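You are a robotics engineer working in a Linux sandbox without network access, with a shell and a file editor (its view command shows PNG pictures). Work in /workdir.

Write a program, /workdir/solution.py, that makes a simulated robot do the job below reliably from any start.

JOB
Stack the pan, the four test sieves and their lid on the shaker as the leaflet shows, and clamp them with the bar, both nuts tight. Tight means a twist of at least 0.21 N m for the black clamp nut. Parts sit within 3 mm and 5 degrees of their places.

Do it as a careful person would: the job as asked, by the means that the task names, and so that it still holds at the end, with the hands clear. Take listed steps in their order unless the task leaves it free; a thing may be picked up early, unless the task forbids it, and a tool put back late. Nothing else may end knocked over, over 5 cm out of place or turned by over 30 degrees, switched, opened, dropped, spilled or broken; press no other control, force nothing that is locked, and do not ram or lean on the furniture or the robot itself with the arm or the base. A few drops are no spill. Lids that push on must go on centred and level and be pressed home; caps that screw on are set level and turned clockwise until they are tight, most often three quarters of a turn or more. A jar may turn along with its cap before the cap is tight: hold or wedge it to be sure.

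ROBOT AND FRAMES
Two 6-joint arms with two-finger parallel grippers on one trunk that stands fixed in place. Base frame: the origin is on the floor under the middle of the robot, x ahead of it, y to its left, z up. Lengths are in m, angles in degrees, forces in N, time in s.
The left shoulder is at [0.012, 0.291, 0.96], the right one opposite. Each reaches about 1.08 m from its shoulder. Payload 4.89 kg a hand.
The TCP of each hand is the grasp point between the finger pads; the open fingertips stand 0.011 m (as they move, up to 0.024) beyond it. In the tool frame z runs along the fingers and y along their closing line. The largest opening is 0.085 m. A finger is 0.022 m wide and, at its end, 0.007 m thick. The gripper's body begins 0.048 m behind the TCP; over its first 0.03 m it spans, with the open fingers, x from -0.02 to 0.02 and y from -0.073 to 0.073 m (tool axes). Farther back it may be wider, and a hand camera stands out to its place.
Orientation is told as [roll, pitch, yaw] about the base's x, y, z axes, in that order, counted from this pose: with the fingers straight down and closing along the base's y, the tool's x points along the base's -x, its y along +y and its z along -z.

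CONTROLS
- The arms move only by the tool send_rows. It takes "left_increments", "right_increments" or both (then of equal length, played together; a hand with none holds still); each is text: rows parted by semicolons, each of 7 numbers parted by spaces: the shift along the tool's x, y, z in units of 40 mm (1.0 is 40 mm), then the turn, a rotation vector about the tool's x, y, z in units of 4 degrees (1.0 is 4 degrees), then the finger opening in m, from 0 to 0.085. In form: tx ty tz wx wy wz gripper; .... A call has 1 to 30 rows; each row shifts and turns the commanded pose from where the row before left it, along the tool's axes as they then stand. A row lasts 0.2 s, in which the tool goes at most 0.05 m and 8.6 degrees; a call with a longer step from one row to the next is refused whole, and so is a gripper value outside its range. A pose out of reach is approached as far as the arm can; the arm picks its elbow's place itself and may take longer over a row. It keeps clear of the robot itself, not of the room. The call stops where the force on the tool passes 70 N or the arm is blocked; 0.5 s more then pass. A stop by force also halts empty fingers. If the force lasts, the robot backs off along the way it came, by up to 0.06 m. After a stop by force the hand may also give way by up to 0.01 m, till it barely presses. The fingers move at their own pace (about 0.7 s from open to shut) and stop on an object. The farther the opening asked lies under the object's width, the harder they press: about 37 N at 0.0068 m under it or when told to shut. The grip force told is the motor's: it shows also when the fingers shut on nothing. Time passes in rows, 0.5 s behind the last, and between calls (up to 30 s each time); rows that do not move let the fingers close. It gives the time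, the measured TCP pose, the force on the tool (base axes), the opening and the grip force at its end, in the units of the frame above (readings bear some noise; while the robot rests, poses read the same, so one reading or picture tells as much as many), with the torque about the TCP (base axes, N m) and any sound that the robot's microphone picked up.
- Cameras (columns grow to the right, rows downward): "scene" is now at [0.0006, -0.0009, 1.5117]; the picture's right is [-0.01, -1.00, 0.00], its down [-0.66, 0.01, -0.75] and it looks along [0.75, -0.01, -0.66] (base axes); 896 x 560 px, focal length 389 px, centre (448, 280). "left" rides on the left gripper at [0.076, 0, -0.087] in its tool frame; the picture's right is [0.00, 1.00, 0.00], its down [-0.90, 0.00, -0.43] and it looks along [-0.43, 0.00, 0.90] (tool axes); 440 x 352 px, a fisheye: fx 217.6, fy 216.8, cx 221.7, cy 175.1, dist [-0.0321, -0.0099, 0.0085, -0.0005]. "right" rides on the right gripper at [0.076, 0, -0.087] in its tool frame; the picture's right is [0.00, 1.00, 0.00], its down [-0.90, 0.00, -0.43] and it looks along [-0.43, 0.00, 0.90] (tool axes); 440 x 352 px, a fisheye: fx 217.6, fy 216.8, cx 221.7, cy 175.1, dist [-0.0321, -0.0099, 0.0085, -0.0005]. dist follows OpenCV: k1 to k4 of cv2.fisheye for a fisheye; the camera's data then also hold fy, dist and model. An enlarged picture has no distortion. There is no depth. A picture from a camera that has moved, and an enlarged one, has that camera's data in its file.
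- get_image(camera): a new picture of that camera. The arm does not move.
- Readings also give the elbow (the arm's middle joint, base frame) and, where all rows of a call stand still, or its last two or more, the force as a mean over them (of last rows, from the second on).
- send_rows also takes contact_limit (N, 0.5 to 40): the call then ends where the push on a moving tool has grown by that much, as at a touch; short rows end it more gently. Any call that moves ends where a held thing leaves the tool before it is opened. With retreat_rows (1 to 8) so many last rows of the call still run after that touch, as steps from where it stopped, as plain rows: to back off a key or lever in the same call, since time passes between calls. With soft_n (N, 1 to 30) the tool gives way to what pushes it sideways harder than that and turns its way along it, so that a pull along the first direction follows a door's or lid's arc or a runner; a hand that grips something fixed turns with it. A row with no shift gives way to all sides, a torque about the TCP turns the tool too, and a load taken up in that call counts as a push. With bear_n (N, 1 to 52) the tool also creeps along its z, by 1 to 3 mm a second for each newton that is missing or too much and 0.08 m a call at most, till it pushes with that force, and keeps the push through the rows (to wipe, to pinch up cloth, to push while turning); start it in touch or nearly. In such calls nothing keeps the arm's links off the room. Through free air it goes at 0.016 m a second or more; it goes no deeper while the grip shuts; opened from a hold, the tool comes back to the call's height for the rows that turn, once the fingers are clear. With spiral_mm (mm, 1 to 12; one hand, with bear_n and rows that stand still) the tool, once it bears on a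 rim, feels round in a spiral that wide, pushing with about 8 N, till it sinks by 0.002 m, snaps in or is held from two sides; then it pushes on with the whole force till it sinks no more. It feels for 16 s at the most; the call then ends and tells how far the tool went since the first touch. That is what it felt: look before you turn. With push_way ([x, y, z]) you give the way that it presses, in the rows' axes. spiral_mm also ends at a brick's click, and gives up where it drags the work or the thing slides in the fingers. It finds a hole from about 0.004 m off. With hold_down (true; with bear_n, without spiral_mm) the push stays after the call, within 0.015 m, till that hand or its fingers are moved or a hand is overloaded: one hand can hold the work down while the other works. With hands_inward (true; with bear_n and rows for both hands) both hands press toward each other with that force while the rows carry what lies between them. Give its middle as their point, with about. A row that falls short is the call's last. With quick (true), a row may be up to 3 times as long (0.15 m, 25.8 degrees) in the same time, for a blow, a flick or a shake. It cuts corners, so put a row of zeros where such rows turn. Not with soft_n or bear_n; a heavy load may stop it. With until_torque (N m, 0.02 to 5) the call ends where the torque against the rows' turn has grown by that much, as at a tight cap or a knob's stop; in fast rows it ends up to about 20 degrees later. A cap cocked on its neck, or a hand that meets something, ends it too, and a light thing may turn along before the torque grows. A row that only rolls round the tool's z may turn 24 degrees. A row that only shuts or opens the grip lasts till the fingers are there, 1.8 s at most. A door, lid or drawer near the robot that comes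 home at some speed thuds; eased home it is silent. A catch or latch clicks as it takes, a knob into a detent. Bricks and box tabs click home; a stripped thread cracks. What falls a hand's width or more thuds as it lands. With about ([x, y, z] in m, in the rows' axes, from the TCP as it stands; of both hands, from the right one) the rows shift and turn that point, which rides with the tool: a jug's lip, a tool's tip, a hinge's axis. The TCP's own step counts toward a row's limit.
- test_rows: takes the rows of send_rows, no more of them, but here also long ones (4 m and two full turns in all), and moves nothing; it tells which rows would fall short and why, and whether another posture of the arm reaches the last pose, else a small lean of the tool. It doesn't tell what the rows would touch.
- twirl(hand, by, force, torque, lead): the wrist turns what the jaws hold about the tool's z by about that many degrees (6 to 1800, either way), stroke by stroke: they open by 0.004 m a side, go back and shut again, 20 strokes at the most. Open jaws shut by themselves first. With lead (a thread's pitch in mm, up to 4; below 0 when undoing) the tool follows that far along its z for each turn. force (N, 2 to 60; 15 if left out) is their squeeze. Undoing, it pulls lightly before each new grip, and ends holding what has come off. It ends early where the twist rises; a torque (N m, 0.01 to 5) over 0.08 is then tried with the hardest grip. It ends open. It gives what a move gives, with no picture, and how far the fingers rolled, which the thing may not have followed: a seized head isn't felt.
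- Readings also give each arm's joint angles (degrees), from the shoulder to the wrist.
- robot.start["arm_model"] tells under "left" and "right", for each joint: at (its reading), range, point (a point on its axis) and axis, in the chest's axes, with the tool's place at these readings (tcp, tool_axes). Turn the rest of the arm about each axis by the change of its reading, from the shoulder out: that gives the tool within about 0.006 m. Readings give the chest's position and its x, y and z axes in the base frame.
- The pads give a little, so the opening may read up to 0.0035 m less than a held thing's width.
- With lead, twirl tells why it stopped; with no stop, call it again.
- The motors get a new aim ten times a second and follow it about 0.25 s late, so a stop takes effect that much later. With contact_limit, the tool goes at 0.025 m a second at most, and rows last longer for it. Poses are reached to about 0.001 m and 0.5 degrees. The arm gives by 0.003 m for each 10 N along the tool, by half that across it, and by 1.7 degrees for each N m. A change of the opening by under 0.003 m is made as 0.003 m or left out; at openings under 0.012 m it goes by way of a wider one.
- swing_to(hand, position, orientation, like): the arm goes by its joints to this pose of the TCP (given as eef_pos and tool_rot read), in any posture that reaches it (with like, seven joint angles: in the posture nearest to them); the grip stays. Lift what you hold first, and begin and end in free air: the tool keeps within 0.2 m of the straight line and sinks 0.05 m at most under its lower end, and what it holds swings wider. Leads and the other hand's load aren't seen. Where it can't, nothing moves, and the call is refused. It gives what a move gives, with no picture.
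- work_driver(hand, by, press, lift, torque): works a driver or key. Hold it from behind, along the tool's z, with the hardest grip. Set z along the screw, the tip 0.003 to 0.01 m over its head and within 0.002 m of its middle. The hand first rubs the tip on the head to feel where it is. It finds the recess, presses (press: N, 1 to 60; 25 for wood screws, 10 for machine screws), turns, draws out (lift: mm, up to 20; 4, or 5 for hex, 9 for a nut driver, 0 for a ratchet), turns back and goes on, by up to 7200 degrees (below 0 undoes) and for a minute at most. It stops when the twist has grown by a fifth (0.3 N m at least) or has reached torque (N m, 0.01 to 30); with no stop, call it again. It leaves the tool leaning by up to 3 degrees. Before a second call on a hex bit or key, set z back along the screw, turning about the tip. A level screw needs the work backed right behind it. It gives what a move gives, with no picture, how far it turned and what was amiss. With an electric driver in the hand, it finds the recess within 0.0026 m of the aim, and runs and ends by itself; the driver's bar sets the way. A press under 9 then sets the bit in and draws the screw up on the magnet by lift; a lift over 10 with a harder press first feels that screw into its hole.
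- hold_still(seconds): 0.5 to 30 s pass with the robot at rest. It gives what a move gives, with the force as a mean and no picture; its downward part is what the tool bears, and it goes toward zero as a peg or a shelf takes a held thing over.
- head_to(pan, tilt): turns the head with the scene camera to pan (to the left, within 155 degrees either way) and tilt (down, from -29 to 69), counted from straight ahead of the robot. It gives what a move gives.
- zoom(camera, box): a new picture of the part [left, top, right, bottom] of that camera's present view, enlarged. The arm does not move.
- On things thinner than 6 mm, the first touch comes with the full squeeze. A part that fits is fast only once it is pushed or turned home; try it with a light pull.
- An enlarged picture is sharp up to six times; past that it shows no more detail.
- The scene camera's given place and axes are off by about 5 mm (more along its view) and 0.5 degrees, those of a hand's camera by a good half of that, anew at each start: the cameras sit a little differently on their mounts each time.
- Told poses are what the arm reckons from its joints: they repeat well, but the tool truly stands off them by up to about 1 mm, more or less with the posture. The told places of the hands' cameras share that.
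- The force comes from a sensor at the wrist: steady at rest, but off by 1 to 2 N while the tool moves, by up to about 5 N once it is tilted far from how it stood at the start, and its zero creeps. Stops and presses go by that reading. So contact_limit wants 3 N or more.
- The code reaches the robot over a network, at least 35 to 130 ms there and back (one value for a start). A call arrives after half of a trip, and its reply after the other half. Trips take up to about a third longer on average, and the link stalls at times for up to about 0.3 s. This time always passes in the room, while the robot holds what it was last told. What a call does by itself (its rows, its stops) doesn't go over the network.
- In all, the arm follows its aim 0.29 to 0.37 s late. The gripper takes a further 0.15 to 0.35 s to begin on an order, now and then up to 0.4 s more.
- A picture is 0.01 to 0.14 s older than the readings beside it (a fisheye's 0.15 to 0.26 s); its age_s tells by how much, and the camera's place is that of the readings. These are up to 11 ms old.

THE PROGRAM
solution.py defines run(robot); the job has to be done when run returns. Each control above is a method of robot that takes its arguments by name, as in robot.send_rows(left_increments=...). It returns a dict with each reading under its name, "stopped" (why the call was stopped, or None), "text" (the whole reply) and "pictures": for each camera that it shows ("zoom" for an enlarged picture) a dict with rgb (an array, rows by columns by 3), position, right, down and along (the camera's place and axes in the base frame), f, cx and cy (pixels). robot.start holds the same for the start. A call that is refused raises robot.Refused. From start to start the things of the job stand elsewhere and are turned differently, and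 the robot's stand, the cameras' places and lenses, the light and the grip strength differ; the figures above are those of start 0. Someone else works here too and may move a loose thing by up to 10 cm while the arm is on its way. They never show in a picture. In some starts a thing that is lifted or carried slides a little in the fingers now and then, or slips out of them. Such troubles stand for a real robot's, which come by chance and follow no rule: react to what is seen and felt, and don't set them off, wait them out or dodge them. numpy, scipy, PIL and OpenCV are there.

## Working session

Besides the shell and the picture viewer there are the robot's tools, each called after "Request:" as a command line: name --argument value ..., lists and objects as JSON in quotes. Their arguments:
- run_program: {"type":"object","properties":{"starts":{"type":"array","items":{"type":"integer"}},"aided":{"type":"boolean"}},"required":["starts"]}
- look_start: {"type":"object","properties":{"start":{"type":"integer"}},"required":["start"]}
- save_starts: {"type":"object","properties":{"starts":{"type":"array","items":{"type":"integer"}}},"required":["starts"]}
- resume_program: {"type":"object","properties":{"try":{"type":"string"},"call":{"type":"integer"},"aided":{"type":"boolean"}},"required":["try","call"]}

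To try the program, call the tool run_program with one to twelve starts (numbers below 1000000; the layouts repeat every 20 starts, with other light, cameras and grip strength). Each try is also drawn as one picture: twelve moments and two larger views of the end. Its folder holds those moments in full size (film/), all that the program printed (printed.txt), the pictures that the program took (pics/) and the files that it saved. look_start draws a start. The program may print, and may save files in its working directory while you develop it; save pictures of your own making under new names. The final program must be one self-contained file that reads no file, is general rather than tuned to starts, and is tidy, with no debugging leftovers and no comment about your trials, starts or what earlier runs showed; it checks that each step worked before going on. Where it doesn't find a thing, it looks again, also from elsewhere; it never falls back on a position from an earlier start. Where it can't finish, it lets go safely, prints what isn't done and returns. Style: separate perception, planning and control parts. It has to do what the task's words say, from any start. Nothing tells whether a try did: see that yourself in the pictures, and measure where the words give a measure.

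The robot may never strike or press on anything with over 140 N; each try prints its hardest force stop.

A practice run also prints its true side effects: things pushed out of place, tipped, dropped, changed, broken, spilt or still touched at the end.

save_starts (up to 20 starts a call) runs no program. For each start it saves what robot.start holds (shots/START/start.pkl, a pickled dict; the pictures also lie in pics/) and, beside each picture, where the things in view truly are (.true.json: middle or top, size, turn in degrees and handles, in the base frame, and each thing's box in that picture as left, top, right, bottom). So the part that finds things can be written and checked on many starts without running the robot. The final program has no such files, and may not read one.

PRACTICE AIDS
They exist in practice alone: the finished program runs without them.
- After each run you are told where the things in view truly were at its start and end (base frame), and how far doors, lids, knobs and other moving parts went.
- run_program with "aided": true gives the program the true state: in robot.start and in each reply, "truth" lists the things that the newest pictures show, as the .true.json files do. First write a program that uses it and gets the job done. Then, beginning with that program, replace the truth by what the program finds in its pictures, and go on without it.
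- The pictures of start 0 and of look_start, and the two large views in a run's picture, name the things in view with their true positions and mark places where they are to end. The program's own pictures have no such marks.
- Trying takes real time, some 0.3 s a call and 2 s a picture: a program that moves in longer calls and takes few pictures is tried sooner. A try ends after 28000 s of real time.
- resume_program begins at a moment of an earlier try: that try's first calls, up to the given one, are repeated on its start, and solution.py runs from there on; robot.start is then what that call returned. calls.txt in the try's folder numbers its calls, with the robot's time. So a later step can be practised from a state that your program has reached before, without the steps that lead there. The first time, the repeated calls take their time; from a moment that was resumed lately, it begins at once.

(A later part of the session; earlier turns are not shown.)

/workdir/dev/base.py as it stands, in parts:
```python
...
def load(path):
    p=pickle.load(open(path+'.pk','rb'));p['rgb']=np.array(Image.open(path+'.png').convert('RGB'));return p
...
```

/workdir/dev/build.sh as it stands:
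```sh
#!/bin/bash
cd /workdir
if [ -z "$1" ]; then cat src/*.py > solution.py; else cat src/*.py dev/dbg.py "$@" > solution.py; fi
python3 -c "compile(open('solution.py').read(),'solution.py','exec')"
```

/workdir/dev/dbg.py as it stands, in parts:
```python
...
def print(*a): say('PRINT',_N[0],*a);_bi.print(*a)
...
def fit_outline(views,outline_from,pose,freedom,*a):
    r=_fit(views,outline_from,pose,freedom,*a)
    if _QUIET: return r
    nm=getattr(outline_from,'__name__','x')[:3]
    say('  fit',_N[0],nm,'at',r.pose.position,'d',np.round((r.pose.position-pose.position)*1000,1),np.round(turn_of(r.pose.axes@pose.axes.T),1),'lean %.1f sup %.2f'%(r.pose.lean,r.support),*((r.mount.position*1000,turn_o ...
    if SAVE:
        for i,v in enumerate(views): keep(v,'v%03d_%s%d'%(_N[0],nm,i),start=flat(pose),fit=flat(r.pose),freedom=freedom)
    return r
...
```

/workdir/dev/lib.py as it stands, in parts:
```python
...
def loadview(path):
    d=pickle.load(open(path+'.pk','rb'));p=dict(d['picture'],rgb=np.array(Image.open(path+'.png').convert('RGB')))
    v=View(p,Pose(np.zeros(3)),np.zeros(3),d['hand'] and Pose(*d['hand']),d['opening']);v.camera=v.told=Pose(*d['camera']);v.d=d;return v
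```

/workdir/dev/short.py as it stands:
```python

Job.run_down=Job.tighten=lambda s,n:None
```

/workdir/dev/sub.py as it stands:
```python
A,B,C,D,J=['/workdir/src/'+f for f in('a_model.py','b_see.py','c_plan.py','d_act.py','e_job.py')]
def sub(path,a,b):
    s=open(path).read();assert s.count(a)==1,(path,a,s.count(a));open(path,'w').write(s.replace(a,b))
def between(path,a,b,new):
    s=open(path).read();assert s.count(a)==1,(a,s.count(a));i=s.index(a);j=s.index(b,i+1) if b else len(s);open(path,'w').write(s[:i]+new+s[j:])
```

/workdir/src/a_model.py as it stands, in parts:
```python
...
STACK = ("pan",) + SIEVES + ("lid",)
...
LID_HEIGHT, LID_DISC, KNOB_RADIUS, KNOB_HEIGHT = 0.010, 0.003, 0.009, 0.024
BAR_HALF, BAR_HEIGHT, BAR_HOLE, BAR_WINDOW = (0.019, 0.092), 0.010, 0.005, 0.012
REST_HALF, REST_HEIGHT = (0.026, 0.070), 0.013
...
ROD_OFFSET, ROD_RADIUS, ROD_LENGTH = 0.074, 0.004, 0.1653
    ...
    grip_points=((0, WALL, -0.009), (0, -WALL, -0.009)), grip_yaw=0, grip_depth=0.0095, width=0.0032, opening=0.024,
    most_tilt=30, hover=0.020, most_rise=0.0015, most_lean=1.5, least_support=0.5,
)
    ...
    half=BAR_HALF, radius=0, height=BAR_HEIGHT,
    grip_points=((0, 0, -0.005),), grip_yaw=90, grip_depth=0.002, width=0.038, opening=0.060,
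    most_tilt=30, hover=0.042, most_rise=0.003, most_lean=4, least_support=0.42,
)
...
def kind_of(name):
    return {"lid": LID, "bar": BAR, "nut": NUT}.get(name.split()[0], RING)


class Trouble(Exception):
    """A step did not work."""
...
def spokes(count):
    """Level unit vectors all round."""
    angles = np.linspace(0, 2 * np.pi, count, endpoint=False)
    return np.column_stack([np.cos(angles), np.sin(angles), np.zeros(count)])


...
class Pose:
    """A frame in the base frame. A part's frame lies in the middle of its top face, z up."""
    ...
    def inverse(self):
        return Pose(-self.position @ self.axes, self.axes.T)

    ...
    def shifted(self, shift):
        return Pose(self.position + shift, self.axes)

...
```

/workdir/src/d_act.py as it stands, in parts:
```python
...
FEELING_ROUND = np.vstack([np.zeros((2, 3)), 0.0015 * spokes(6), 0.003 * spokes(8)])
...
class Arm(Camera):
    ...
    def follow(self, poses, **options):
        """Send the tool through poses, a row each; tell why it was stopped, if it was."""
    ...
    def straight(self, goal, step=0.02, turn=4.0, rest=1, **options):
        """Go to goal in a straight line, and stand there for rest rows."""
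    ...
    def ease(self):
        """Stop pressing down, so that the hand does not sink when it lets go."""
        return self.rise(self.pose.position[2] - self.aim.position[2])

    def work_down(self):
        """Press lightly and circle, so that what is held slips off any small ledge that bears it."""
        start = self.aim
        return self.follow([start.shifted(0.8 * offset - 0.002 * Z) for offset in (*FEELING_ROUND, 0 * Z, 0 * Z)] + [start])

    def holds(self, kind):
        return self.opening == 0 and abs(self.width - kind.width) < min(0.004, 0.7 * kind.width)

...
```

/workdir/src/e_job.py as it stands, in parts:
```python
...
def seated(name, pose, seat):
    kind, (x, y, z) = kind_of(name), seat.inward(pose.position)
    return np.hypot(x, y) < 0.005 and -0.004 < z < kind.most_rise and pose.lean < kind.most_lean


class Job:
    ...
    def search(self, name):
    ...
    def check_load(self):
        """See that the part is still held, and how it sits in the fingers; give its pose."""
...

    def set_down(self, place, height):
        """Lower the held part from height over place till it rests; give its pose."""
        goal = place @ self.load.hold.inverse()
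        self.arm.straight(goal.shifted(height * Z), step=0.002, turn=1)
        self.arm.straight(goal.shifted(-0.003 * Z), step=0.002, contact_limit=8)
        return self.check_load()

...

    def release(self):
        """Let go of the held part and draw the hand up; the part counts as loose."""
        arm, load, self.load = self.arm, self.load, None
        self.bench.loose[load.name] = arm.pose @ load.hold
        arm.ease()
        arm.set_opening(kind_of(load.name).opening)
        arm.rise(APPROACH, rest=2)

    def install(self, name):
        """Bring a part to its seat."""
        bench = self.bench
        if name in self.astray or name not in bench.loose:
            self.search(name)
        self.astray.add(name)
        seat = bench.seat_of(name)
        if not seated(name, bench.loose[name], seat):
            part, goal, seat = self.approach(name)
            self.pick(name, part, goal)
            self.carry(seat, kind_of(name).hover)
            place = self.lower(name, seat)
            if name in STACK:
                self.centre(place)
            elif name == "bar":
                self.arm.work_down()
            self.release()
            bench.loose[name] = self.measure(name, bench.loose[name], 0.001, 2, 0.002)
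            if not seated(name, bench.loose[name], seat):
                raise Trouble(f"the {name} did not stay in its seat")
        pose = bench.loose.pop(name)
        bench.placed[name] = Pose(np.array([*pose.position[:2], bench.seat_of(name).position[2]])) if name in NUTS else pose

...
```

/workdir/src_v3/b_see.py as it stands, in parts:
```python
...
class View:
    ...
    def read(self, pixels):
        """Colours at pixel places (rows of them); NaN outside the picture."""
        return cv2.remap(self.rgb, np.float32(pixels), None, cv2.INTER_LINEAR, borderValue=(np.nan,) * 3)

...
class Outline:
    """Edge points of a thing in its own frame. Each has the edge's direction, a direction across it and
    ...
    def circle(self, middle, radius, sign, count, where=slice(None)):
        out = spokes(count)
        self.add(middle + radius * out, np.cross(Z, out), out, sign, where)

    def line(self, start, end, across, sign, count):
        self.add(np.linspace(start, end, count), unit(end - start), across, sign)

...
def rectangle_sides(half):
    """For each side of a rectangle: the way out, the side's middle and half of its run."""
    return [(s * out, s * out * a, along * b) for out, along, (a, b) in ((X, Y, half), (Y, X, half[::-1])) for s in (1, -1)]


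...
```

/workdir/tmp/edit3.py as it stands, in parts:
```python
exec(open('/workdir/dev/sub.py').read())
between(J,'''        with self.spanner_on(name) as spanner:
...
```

Request:
resume_program --try "026_start37" --call 169 --aided true

```text
start 37: the program ran to its end; ended at 334 s after 19 calls; force stops 0; side effects: none; picture: runs/027_start37/film.png
truly, at the start (base frame, m): steel catch pan middle [0.799, -0.168, 0.756], turned -97.0 degrees; blue test sieve middle [0.916, 0.424, 0.756], turned -82.0 degrees; green test sieve middle [0.938, -0.344, 0.756], turned -118.0 degrees; yellow test sieve middle [0.747, 0.41, 0.756], turned -97.0 degrees; red test sieve middle [0.873, 0.271, 0.756], turned -81.0 degrees; sieve lid middle [0.999, -0.162, 0.757], turned -123.0 degrees; clamp bar middle [0.717, 0.017, 0.758], turned -66.0 degrees; black clamp nut middle [0.732, 0.253, 0.748], turned 23.0 degrees; black clamp nut middle [0.694, -0.171, 0.748], turned -17.0 degrees
truly, at the end (base frame, m): steel catch pan middle [0.875, 0.05, 0.81], turned -88.0 degrees; blue test sieve middle [0.875, 0.049, 0.835], turned -82.0 degrees; green test sieve middle [0.875, 0.05, 0.86], turned -118.0 degrees; yellow test sieve middle [0.876, 0.05, 0.885], turned -94.0 degrees; red test sieve middle [0.875, 0.05, 0.91], turned -80.0 degrees; sieve lid middle [0.876, 0.049, 0.936], turned -123.0 degrees; clamp bar middle [0.876, 0.051, 0.934], turned -90.0 degrees; black clamp nut middle [0.732, 0.253, 0.748], turned 23.0 degrees; black clamp nut middle [0.694, -0.171, 0.748], turned -17.0 degrees; bar rest middle [0.717, 0.017, 0.746], turned -66.0 degrees; leaflet middle [1.142, 0.362, 0.873], turned -90.0 degrees
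start [([0.876, 0.049, 0.936], 0, [0.919, 0.953]), ([0.875, 0.051, 0.935], 0, [0.93, 0.94])] [ 0.4 -3.8  1.3] [0.8753 0.0602 0.9569]
eased [([0.876, 0.049, 0.936], 0, [0.919, 0.953]), ([0.875, 0.051, 0.935], 0, [0.93, 0.94])] [ 0.9 -4.1 -2.4] [0.8753 0.0602 0.9569]
[3. 0. 0.] [ 1.2  0.  -0.1] [-6.4 -2.3  1.5]
[2.1 2.1 0. ] [ 1.2  0.  -0.1] [-1.8 -8.   2. ]
[0. 3. 0.] [ 0.   0.2 -0.2] [  3.2 -10.3   0.4]
[-2.1  2.1  0. ] [-1.   0.1 -0.1] [ 4.3 -8.4  0.2]
[-3.  0.  0.] [-1.   0.1 -0.1] [ 3.7 -4.   0.2]
[-2.1 -2.1  0. ] [-0.7 -0.3 -0.5] [ 1.3 -0.1  1.8]
[-0. -3.  0.] [ 0.  -1.6 -0.8] [ 0.  -0.9 -0.2]
[ 2.1 -2.1  0. ] [ 1.1 -0.8 -0.9] [-4.6 -1.1 -0.5]
worked [([0.876, 0.049, 0.936], 0, [0.919, 0.953]), ([0.876, 0.051, 0.934], 0, [0.929, 0.939])] [ 0.6 -3.6  0. ] [0.8761 0.06   0.9562]
open [([0.876, 0.049, 0.936], 0, [0.919, 0.953]), ([0.876, 0.051, 0.934], 0, [0.929, 0.939])] [ 0.2 -1.  -0.2] [0.8759 0.061  0.9572]
up [([0.876, 0.049, 0.936], 0, [0.919, 0.953]), ([0.876, 0.051, 0.934], 0, [0.929, 0.939])] [ 0.4 -0.7 -0.3] [0.8755 0.0611 0.987 ]
```

```bash
cd /workdir && python3 - <<'E'
exec(open('dev/sub.py').read())
between(J,"    def set_down(self, place, height):","    def release(self):",'''    def set_down(self, goal, height):
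        """Lower the hand from height over goal till the held part rests; give the part's pose."""
        self.arm.straight(goal.shifted(height * Z), step=0.002, turn=1)
        self.arm.straight(goal.shifted(-0.003 * Z), step=0.002, contact_limit=8)
        return self.check_load()

    def lower(self, name, seat):
        """Set the held part into its seat; while it catches on an edge, try again a little aside."""
        hover = kind_of(name).hover
        for offset in FEELING_ROUND:
            self.check_load()
            goal = seat.shifted(offset) @ self.load.hold.inverse()
            if seated(name, self.set_down(goal, hover - 0.004), seat):
                return goal
            self.arm.straight(goal.shifted(hover * Z), step=0.004)
        raise Trouble(f"the {name} does not go into its seat")

    def centre(self, goal):
        """Move a held part of the stack onto the shaker's axis, so that the play between the parts does not add up."""
        pose = self.arm.pose @ self.load.hold
        for _ in range(2):
            miss = (self.bench.shaker.position - pose.position) * [1, 1, 0]
            if np.linalg.norm(miss) > 0.001:
                goal = goal.shifted(0.8 * miss)
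                pose = self.set_down(goal, 0.003)

''')
sub(J,'''            place = self.lower(name, seat)
            if name in STACK:
                self.centre(place)
''','''            goal = self.lower(name, seat)
            if name in STACK:
                self.centre(goal)
''')
between(D,"    def work_down(self):","    def holds(",'''    def work_down(self):
        """Press lightly and circle, so that what is held slips off any small ledge that bears it."""
        self.ease()
        middle = self.aim.shifted(-0.002 * Z)
        return self.follow([middle.shifted(offset) for offset in 0.0026 * spokes(24)] + [middle] * 2)

''')
E
cat dev/lib.py; cat dev/t11.py | head -40
```

```text
import glob,pickle,json,sys,os,time
from PIL import Image
exec(''.join(open(f).read() for f in sorted(glob.glob('/workdir/src/*.py'))))
np.set_printoptions(precision=4,suppress=True,linewidth=200)
def loadview(path):
    d=pickle.load(open(path+'.pk','rb'));p=dict(d['picture'],rgb=np.array(Image.open(path+'.png').convert('RGB')))
    v=View(p,Pose(np.zeros(3)),np.zeros(3),d['hand'] and Pose(*d['hand']),d['opening']);v.camera=v.told=Pose(*d['camera']);v.d=d;return v
exec(open('/workdir/dev/lib.py').read())
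import re
for run in sorted(glob.glob('/workdir/runs/01[6-9]*')+glob.glob('/workdir/runs/02*')):
    name=None;out={}
    for l in open(run+'/log.txt'):
        m=re.match(r'== (\w+) ?(.*) from',l)
        if m: name=m.group(2) if m.group(1)=='install' else None
        m=re.match(r'  (?:fit|held) (\d+) rin',l)
        if m and name in STACK[:-1]:
            v=loadview(run+'/v%03d_rin0'%int(m.group(1)))
            if v.opening<.008:
                p=Pose(*v.d['fit']);c=v.hand.inward(p.position);tip=v.hand.outward([0,0,.015]);r=np.hypot(*p.inward(tip)[:2])
                out.setdefault(name,[]).append('%.1f'%((WALL-r)*1e3))
    if out: print(run[-11:],{k:' '.join(v) for k,v in out.items()})
```

```bash
cd /workdir && nproc && cat > dev/t12.py <<'E'
exec(open('/workdir/dev/lib.py').read())
import re
from multiprocessing import Pool
items=[]
for run in sorted(glob.glob('/workdir/runs/019*')+glob.glob('/workdir/runs/023*')+glob.glob('/workdir/runs/026_start46')):
    L=open(run+'/log.txt').read()
    bias=np.array(re.search(r'fit \d+ sha at \[(.*?)\]',L).group(1).split(),float)-[.875,.05,.7925]
    for m in re.finditer(r'  (fit|held) (\d+) bar at',L):
        items.append((run+'/v%03d_bar0'%int(m.group(2)),m.group(1),bias))
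def outline_with(inset,hole,win):
    def o(eye):
        outline = Outline()
        for out, middle, run in rectangle_sides((BAR_HALF[0]-inset,BAR_HALF[1]-inset)):
            outline.line(middle - 0.92 * run, middle + 0.92 * run, out, 0, int(np.linalg.norm(run) / 0.0015))
        for side in (1, -1):
            outline.circle(side * ROD_OFFSET * Y, BAR_HOLE+hole, 0, 24)
        outline.circle(0 * Z, BAR_WINDOW+win, 0, 36)
        return outline
    return o
def job(a):
    (path,how,bias),par=a
    v=loadview(path);t=[t for t in v.d['truth'] if t['name']=='clamp bar']
    if not t: return None
    t=t[0];p=Pose(*v.d['fit']);top=np.array([*t['centre'][:2],t['centre'][2]+.005])
    f=fit_outline([v],outline_with(*par),p,[.002,.002,.002,2,2,2])
    k=how+('_bench' if top[2]<.85 else '_hover' if top[2]>.95 else '_seat')
    return k,np.r_[(f.pose.position-top-bias)*1e3,f.pose.lean-t['tilt'],f.support]
np.set_printoptions(precision=2)
with Pool(8) as P:
  for par in((0,0,0),(.0002,0,0),(.0004,0,0),(.0002,.0002,.0002),(.0002,-.0002,-.0002),(.0002,0,-.0004)):
    R=[r for r in P.map(job,[(i,par) for i in items]) if r];print(par)
    for k in sorted({r[0] for r in R}):
        E=np.array([r[1] for r in R if r[0]==k]);print('  ',k,len(E),E.mean(0),E.std(0))
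E
OMP_NUM_THREADS=1 python3 dev/t12.py
```

```text
2
(0, 0, 0)
   fit_bench 15 [-0.3  -0.3  -0.26  0.83  0.82] [0.4  0.49 0.47 0.51 0.04]
   fit_seat 13 [-0.29 -0.28 -0.51  1.48  0.7 ] [0.7  0.46 0.73 0.53 0.05]
   held_bench 14 [-0.09 -0.32 -0.66  1.08  0.76] [0.57 0.55 0.79 0.59 0.06]
   held_hover 13 [-0.22 -0.16 -0.12 -0.04  0.76] [0.54 0.29 0.7  1.14 0.05]
   held_seat 13 [-0.31 -0.4   0.4   0.42  0.74] [0.56 0.56 1.01 0.97 0.06]
(0.0002, 0, 0)
   fit_bench 15 [-0.3   0.02  0.45  0.88  0.81] [0.36 0.57 0.51 0.69 0.05]
   fit_seat 13 [-0.27 -0.14  0.03  1.24  0.71] [0.72 0.41 0.72 0.44 0.06]
   held_bench 14 [-0.11 -0.03  0.14  1.    0.79] [0.53 0.6  0.55 0.42 0.08]
   held_hover 13 [-0.19  0.08  0.2  -0.12  0.77] [0.47 0.22 0.6  0.97 0.06]
   held_seat 13 [-0.32 -0.16  0.65  0.29  0.73] [0.54 0.6  0.93 0.92 0.07]
(0.0004, 0, 0)
   fit_bench 15 [-0.22  0.57  1.44  1.58  0.77] [0.44 1.25 0.77 1.49 0.05]
   fit_seat 13 [-0.12 -0.05  0.28  1.3   0.71] [0.66 0.55 0.82 0.51 0.06]
   held_bench 14 [-0.11  0.26  0.84  0.94  0.79] [0.52 0.66 0.69 0.54 0.09]
   held_hover 13 [-0.19  0.4   0.51  0.01  0.76] [0.45 0.32 0.5  0.84 0.06]
   held_seat 13 [-0.32  0.1   0.87  0.17  0.72] [0.5  0.66 0.81 1.01 0.08]
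(0.0002, 0.0002, 0.0002)
   fit_bench 15 [-0.25  0.08  0.52  0.89  0.79] [0.32 0.88 0.6  0.35 0.06]
   fit_seat 13 [-0.3  -0.05  0.1   1.07  0.71] [0.72 0.42 0.61 0.42 0.06]
   held_bench 14 [-0.11  0.02  0.02  0.84  0.79] [0.52 0.53 0.46 0.31 0.09]
   held_hover 13 [-0.23  0.08  0.05 -0.11  0.77] [0.46 0.36 0.43 0.69 0.06]
   held_seat 13 [-0.31 -0.26  0.66  0.31  0.72] [0.53 0.69 0.82 0.95 0.08]
(0.0002, -0.0002, -0.0002)
   fit_bench 15 [-0.28  0.15  0.51  0.8   0.8 ] [0.38 0.51 0.46 0.64 0.04]
   fit_seat 13 [-0.26  0.03  0.03  1.25  0.7 ] [0.71 0.4  0.72 0.71 0.06]
   held_bench 14 [-0.12 -0.09  0.04  0.83  0.76] [0.53 0.61 0.68 0.49 0.06]
   held_hover 13 [-0.17  0.21  0.34 -0.04  0.74] [0.51 0.41 0.75 1.03 0.05]
   held_seat 13 [-0.32  0.11  0.82  0.21  0.73] [0.52 0.55 0.87 0.97 0.07]
(0.0002, 0, -0.0004)
   fit_bench 15 [-0.28  0.23  0.67  0.59  0.76] [0.43 0.78 0.46 0.48 0.04]
   fit_seat 13 [-0.26 -0.29 -0.24  1.65  0.69] [0.71 0.49 0.58 0.56 0.07]
   held_bench 14 [-0.11 -0.14 -0.08  0.98  0.74] [0.57 0.64 0.72 0.49 0.07]
   held_hover 13 [-0.18  0.23  0.47 -0.1   0.73] [0.53 0.33 0.73 0.95 0.05]
   held_seat 13 [-0.3  -0.09  0.87  0.45  0.71] [0.56 0.61 1.06 0.94 0.07]
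```

```bash
cd /workdir && python3 - <<'E'
exec(open('dev/sub.py').read())
sub(A,"BAR_HALF, BAR_HEIGHT, BAR_HOLE, BAR_WINDOW = (0.019, 0.092), 0.010, 0.005, 0.012","BAR_HALF, BAR_HEIGHT, BAR_HOLE, BAR_WINDOW = (0.0188, 0.0918), 0.010, 0.0052, 0.0122")
sub(A,"grip_depth=0.002,","grip_depth=0.0025,")
E
dev/build.sh dev/short.py
```

```text
(no output)
```

Request:
run_program --starts '[37,39,34,47,48,49]' --aided true

```text
start 37: the program ran to its end; ended at 399 s after 209 calls; force stops 0; side effects: none; picture: runs/028_start37/film.png
truly, at the start (base frame, m): steel catch pan middle [0.799, -0.168, 0.756], turned -97.0 degrees; blue test sieve middle [0.916, 0.424, 0.756], turned -82.0 degrees; green test sieve middle [0.938, -0.344, 0.756], turned -118.0 degrees; yellow test sieve middle [0.747, 0.41, 0.756], turned -97.0 degrees; red test sieve middle [0.873, 0.271, 0.756], turned -81.0 degrees; sieve lid middle [0.999, -0.162, 0.757], turned -123.0 degrees; clamp bar middle [0.717, 0.017, 0.758], turned -66.0 degrees; black clamp nut middle [0.732, 0.253, 0.748], turned 23.0 degrees; black clamp nut middle [0.694, -0.171, 0.748], turned -17.0 degrees
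truly, at the end (base frame, m): steel catch pan middle [0.876, 0.05, 0.81], turned -88.0 degrees; blue test sieve middle [0.876, 0.05, 0.835], turned -82.0 degrees; green test sieve middle [0.875, 0.05, 0.86], turned -117.0 degrees; yellow test sieve middle [0.875, 0.05, 0.885], turned -94.0 degrees; red test sieve middle [0.875, 0.051, 0.91], turned -80.0 degrees; sieve lid middle [0.876, 0.05, 0.936], turned -123.0 degrees; clamp bar middle [0.876, 0.051, 0.934], turned -90.0 degrees; black clamp nut middle [0.875, 0.124, 0.955], turned 22.0 degrees; black clamp nut middle [0.875, -0.024, 0.955], turned -19.0 degrees
the nut left is not tight; the nut right is not tight

start 39: the program ran to its end; ended at 409 s after 215 calls; force stops 0; side effects: none; picture: runs/028_start39/film.png
truly, at the start (base frame, m): steel catch pan middle [0.797, -0.158, 0.756], turned -91.0 degrees; blue test sieve middle [0.916, 0.411, 0.756], turned -106.0 degrees; green test sieve middle [0.806, -0.305, 0.756], turned -77.0 degrees; yellow test sieve middle [0.72, 0.395, 0.756], turned -99.0 degrees; red test sieve middle [0.856, 0.254, 0.756], turned -74.0 degrees; sieve lid middle [1.02, -0.11, 0.757], turned -113.0 degrees; clamp bar middle [0.697, 0.074, 0.758], turned -59.0 degrees; black clamp nut middle [0.719, 0.208, 0.748], turned -14.0 degrees; black clamp nut middle [0.655, -0.11, 0.748], turned -23.0 degrees; bar rest middle [0.697, 0.074, 0.746], turned -59.0 degrees
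truly, at the end (base frame, m): steel catch pan middle [0.876, 0.05, 0.81], turned -90.0 degrees; blue test sieve middle [0.876, 0.05, 0.835], turned -104.0 degrees; green test sieve middle [0.876, 0.051, 0.86], turned -77.0 degrees; yellow test sieve middle [0.875, 0.051, 0.885], turned -99.0 degrees; red test sieve middle [0.876, 0.051, 0.91], turned -72.0 degrees; sieve lid middle [0.875, 0.05, 0.936], turned -113.0 degrees; clamp bar middle [0.876, 0.051, 0.934], turned -90.0 degrees; black clamp nut middle [0.875, 0.124, 0.955], turned -12.0 degrees; black clamp nut middle [0.875, -0.024, 0.955], turned -22.0 degrees
the nut left is not tight; the nut right is not tight

start 34: the program ran to its end; ended at 477 s after 245 calls; force stops 0; side effects: none; picture: runs/028_start34/film.png
truly, at the start (base frame, m): steel catch pan middle [0.809, -0.163, 0.756], turned -90.0 degrees; blue test sieve middle [0.913, 0.43, 0.756], turned -104.0 degrees; green test sieve middle [0.908, -0.329, 0.756], turned -88.0 degrees; yellow test sieve middle [0.737, 0.42, 0.756], turned -62.0 degrees; red test sieve middle [0.895, 0.268, 0.756], turned -82.0 degrees; sieve lid middle [1.026, -0.102, 0.757], turned -103.0 degrees; clamp bar middle [0.708, 0.017, 0.758], turned -92.0 degrees; black clamp nut middle [0.642, 0.182, 0.748], turned -9.0 degrees; black clamp nut middle [0.704, -0.142, 0.748], turned -18.0 degrees
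truly, at the end (base frame, m): steel catch pan middle [0.875, 0.05, 0.81], turned -91.0 degrees; blue test sieve middle [0.875, 0.05, 0.835], turned -105.0 degrees; green test sieve middle [0.875, 0.051, 0.86], turned -13.0 degrees; yellow test sieve middle [0.876, 0.05, 0.885], turned -62.0 degrees; red test sieve middle [0.875, 0.05, 0.91], turned -82.0 degrees; sieve lid middle [0.874, 0.05, 0.936], turned -103.0 degrees; clamp bar middle [0.875, 0.05, 0.934], turned -90.0 degrees; black clamp nut middle [0.875, 0.124, 0.955], turned -8.0 degrees; black clamp nut middle [0.875, -0.024, 0.955], turned -19.0 degrees
the green has slipped out of the fingers; trying again
the right hand did not get there: stopped in row 9 (right hand): the held thing left the tool; the commanded pose is now the measured one; trying again
the nut left is not tight; the nut right is not tight

start 47: the program ran to its end; ended at 428 s after 220 calls; force stops 0; side effects: none; picture: runs/028_start47/film.png
truly, at the start (base frame, m): steel catch pan middle [0.787, -0.142, 0.756], turned -87.0 degrees; blue test sieve middle [0.923, 0.432, 0.756], turned -78.0 degrees; green test sieve middle [0.789, -0.282, 0.756], turned -107.0 degrees; yellow test sieve middle [0.714, 0.341, 0.756], turned -69.0 degrees; red test sieve middle [0.858, 0.298, 0.756], turned -92.0 degrees; sieve lid middle [1.041, -0.165, 0.757], turned -84.0 degrees; clamp bar middle [0.728, 0.08, 0.758], turned -98.0 degrees; black clamp nut middle [0.746, 0.222, 0.748], turned -19.0 degrees; black clamp nut middle [0.659, -0.082, 0.748], turned 2.0 degrees
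truly, at the end (base frame, m): steel catch pan middle [0.875, 0.05, 0.81], turned -89.0 degrees; blue test sieve middle [0.875, 0.051, 0.835], turned -79.0 degrees; green test sieve middle [0.875, 0.05, 0.86], turned -104.0 degrees; yellow test sieve middle [0.876, 0.05, 0.885], turned -69.0 degrees; red test sieve middle [0.875, 0.051, 0.91], turned -93.0 degrees; sieve lid middle [0.875, 0.05, 0.936], turned -85.0 degrees; clamp bar middle [0.875, 0.051, 0.934], turned -90.0 degrees; black clamp nut middle [0.875, 0.124, 0.955], turned -18.0 degrees; black clamp nut middle [0.875, -0.024, 0.955], turned 4.0 degrees
the pan is not where it was; trying again
the nut left is not tight; the nut right is not tight

start 48: the program ran to its end; ended at 403 s after 215 calls; force stops 0; side effects: none; picture: runs/028_start48/film.png
truly, at the start (base frame, m): steel catch pan middle [0.792, -0.153, 0.756], turned -93.0 degrees; blue test sieve middle [0.914, 0.399, 0.756], turned -98.0 degrees; green test sieve middle [0.812, -0.338, 0.756], turned -124.0 degrees; yellow test sieve middle [0.729, 0.413, 0.756], turned -83.0 degrees; red test sieve middle [0.862, 0.252, 0.756], turned -78.0 degrees; sieve lid middle [0.955, -0.145, 0.757], turned -107.0 degrees; clamp bar middle [0.688, 0.021, 0.758], turned -65.0 degrees; black clamp nut middle [0.754, 0.198, 0.748], turned 21.0 degrees; black clamp nut middle [0.651, -0.111, 0.748], turned -11.0 degrees
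truly, at the end (base frame, m): steel catch pan middle [0.876, 0.05, 0.81], turned -93.0 degrees; blue test sieve middle [0.876, 0.05, 0.835], turned -100.0 degrees; green test sieve middle [0.876, 0.05, 0.86], turned -122.0 degrees; yellow test sieve middle [0.876, 0.05, 0.885], turned -84.0 degrees; red test sieve middle [0.876, 0.05, 0.91], turned -79.0 degrees; sieve lid middle [0.876, 0.05, 0.936], turned -104.0 degrees; clamp bar middle [0.875, 0.051, 0.934], turned -90.0 degrees; black clamp nut middle [0.875, 0.124, 0.955], turned 22.0 degrees; black clamp nut middle [0.875, -0.024, 0.955], turned -12.0 degrees
the nut left is not tight; the nut right is not tight

start 49: the program ran to its end; ended at 404 s after 215 calls; force stops 0; side effects: none; picture: runs/028_start49/film.png
truly, at the start (base frame, m): steel catch pan middle [0.794, -0.152, 0.756], turned -77.0 degrees; blue test sieve middle [0.919, 0.404, 0.756], turned -97.0 degrees; green test sieve middle [0.797, -0.32, 0.756], turned -114.0 degrees; yellow test sieve middle [0.696, 0.361, 0.756], turned -82.0 degrees; red test sieve middle [0.888, 0.266, 0.756], turned -87.0 degrees; sieve lid middle [1.052, -0.056, 0.757], turned -117.0 degrees; clamp bar middle [0.683, 0.056, 0.758], turned -96.0 degrees; black clamp nut middle [0.675, 0.188, 0.748], turned 12.0 degrees; black clamp nut middle [0.65, -0.106, 0.748], turned -16.0 degrees; bar rest middle [0.683, 0.056, 0.746], turned -96.0 degrees
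truly, at the end (base frame, m): steel catch pan middle [0.875, 0.05, 0.81], turned -78.0 degrees; blue test sieve middle [0.875, 0.05, 0.835], turned -98.0 degrees; green test sieve middle [0.875, 0.05, 0.86], turned -113.0 degrees; yellow test sieve middle [0.875, 0.05, 0.885], turned -82.0 degrees; red test sieve middle [0.874, 0.05, 0.91], turned -86.0 degrees; sieve lid middle [0.874, 0.05, 0.936], turned -123.0 degrees; clamp bar middle [0.875, 0.051, 0.934], turned -90.0 degrees; black clamp nut middle [0.875, 0.124, 0.955], turned 13.0 degrees; black clamp nut middle [0.875, -0.024, 0.955], turned -17.0 degrees
the nut left is not tight; the nut right is not tight
```

```bash
cd /workdir && sed -n '/== survey/,/== install blue/p' runs/028_start47/log.txt | grep -vE "^ #|^   aim" | cut -c1-150 | head -24; cat dev/stats.py; python3 dev/stats.py 02
```

```text
== survey from call 24
  find 28 bar [0.721  0.079  0.7626] -9 like 1.03
  find 28 blue [0.9175 0.4345 0.7716] -0 like 1.41
  find 28 green [ 0.784  -0.2885  0.7716] -0 like 1.40
  find 28 yellow [0.703  0.3415 0.7716] -0 like 1.63
  find 28 red [0.8515 0.298  0.7716] -0 like 1.54
  find 28 lid [ 1.0435 -0.17    0.7496] -0 like 0.86
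  find 28 pan [ 0.7825 -0.146   0.7716] -0 like 0.93
  find 28 nut left [ 0.6535 -0.0845  0.7566] -0 like 1.07
  find 28 nut right [0.7405 0.2245 0.7566] -0 like 1.07
== install pan from call 29
PLAN pan left cost 0.76 tool [ 0.  5. 82.] [ 0.  5. 82.]
  fit 31 sha at [0.8752 0.0494 0.7926] d [-0.6 -0.1  0.5] [0. 0. 0.] lean 0.0 sup 0.77 
  find 33 pan [ 0.699  -0.1815  0.7716] -0 like 0.34
PRINT 33 the pan is not where it was; trying again
  find 38 pan [ 0.7035 -0.171   0.7716] -0 like 0.94
  fit 39 rin at [ 0.7048 -0.1697  0.7725] d [1.3 1.3 1. ] [0. 0. 0.] lean 0.0 sup 0.87 err [ 0.8 -0.7  0.5] tilt 0
PLAN pan left cost 0.76 tool [ 0.  5. 82.] [ 0.  5. 82.]
  fit 42 sha at [0.8752 0.0494 0.7929] d [-0.6 -0.1  0.9] [0. 0. 0.] lean 0.0 sup 0.75 
  find 44 pan [ 0.7038 -0.1707  0.7716] -0 like 0.88
  fit 45 rin at [ 0.7045 -0.17    0.7729] d [0.8 0.7 1.4] [0. 0. 0.] lean 0.0 sup 0.84 err [ 0.5 -1.   0.9] tilt 0
  held 50 rin at [ 0.7042 -0.171   0.8161] d [ 0.  -0.7 -1.1] [-0.1  0.3  0. ] lean 0.5 sup 0.82 err [ 0.2 -1.  -0.9] tilt 1
  held 52 rin at [0.8741 0.0508 0.8465] d [ 0.4  0.2 -0.2] [0.1 0.2 0. ] lean 0.7 sup 0.86 err [ 1.1 -1.2 -0.5] tilt 1
  held 55 rin at [0.8752 0.0493 0.8264] d [-0.8  0.1  0.5] [ 0.3 -0.4  0. ] lean 0.3 sup 0.82 err [ 0.2 -0.7  0.4] tilt 0
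import re,sys,glob,collections,numpy as np
S=collections.defaultdict(list)
for pat in sys.argv[1:]:
  for f in sorted(glob.glob(f'/workdir/runs/{pat}*/log.txt')):
    step=''
    for l in open(f):
        if l.startswith('=='): step=l.split()[1]
        m=re.match(r'  find \d+ (\w+).*like (.*)',l)
        if m: S['like %s %s'%('head' if step in('survey','find_shaker') else 'hand',m.group(1))].append(float(m.group(2)))
        m=re.match(r'  fit \d+ (\w+).*sup ([\d.]+)',l)
        if m: S['sup '+m.group(1)].append(float(m.group(2)))
        m=re.match(r'SEAT \d+ (\w+).*\[(.*)\] lean ([\d.]+) True',l)
        if m:
            k=m.group(1) if m.group(1) in('lid','bar','nut','pan') else 'sieve';v=np.array(m.group(2).split(),float)
            S['seat z '+k].append(v[2]);S['seat lean '+k].append(float(m.group(3)))
for k in sorted(S): v=np.sort(S[k]);print('%-18s n%-3d'%(k,len(v)),v[:3],np.median(v).round(2),v[-2:])
like hand bar      n31  [0.37 0.38 0.55] 1.12 [1.23 1.24]
like hand blue     n31  [0.49 0.9  0.91] 1.0 [1.3  1.32]
like hand green    n34  [0.82 0.84 0.84] 0.89 [1.22 1.25]
like hand lid      n24  [0.94 0.96 0.96] 1.0 [1.05 1.11]
like hand nut      n54  [1.01 1.11 1.15] 1.27 [1.38 1.38]
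like hand pan      n29  [0.34 0.78 0.78] 0.84 [1.  1.2]
like hand red      n24  [0.96 0.96 0.97] 1.01 [1.08 1.08]
like hand shaker   n24  [0.64 0.64 0.64] 0.69 [0.73 0.74]
like hand yellow   n32  [1.04 1.05 1.05] 1.11 [1.33 1.56]
like head bar      n24  [0.89 0.9  0.91] 1.04 [1.12 1.14]
like head blue     n24  [1.33 1.35 1.35] 1.39 [1.45 1.45]
like head green    n24  [1.35 1.35 1.35] 1.4 [1.43 1.45]
like head lid      n24  [0.86 0.86 0.86] 0.96 [1.03 1.06]
like head nut      n48  [0.94 1.06 1.06] 1.08 [1.1 1.1]
like head pan      n24  [0.84 0.85 0.89] 0.92 [0.95 0.97]
like head red      n24  [1.49 1.5  1.5 ] 1.53 [1.56 1.56]
like head shaker   n24  [0.98 0.98 0.99] 1.06 [1.08 1.08]
like head yellow   n24  [1.53 1.54 1.54] 1.58 [1.62 1.63]
seat lean bar      n48  [0.1 0.2 0.2] 1.2 [2.6 3. ]
seat lean lid      n48  [0.1 0.1 0.1] 0.3 [1.1 1.2]
seat lean nut      n96  [0. 0. 0.] 0.4 [0.8 1. ]
seat lean pan      n48  [0. 0. 0.] 0.2 [0.5 0.8]
seat lean sieve    n192 [0. 0. 0.] 0.1 [0.5 0.5]
seat z bar         n48  [-1.9 -1.3 -1.2] 0.1 [2.2 2.8]
seat z lid         n48  [-2.3 -2.  -2. ] -0.9 [-0.1  0. ]
seat z nut         n96  [-0.4 -0.4 -0.2] 0.45 [1.1 1.3]
seat z pan         n48  [-0.3 -0.2 -0.1] 0.3 [1.  1.3]
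seat z sieve       n192 [-0.5 -0.3 -0.3] 0.2 [0.7 0.8]
sup bar            n52  [0.61 0.64 0.64] 0.77 [0.84 0.85]
sup lid            n48  [0.47 0.47 0.51] 0.64 [0.76 0.77]
sup nut            n137 [0.59 0.6  0.6 ] 0.68 [0.76 0.79]
sup rin            n397 [0.67 0.67 0.69] 0.85 [0.91 0.92]
sup rod            n75  [0.5  0.54 0.54] 0.61 [0.7  0.71]
sup sha            n75  [0.72 0.72 0.72] 0.77 [0.81 0.85]
```

```bash
cd /workdir && python3 - <<'E'
exec(open('dev/sub.py').read())
sub(A,"most_rise=0.0015, most_lean=1.5","most_rise=0.002, most_lean=1.5")
sub(A,"most_rise=0.003, most_lean=4","most_rise=0.005, most_lean=4")
E
dev/build.sh dev/short.py; df -h /workdir | tail -1
```

```text
/dev/vda        252G  3.5G   78G   5% /
```

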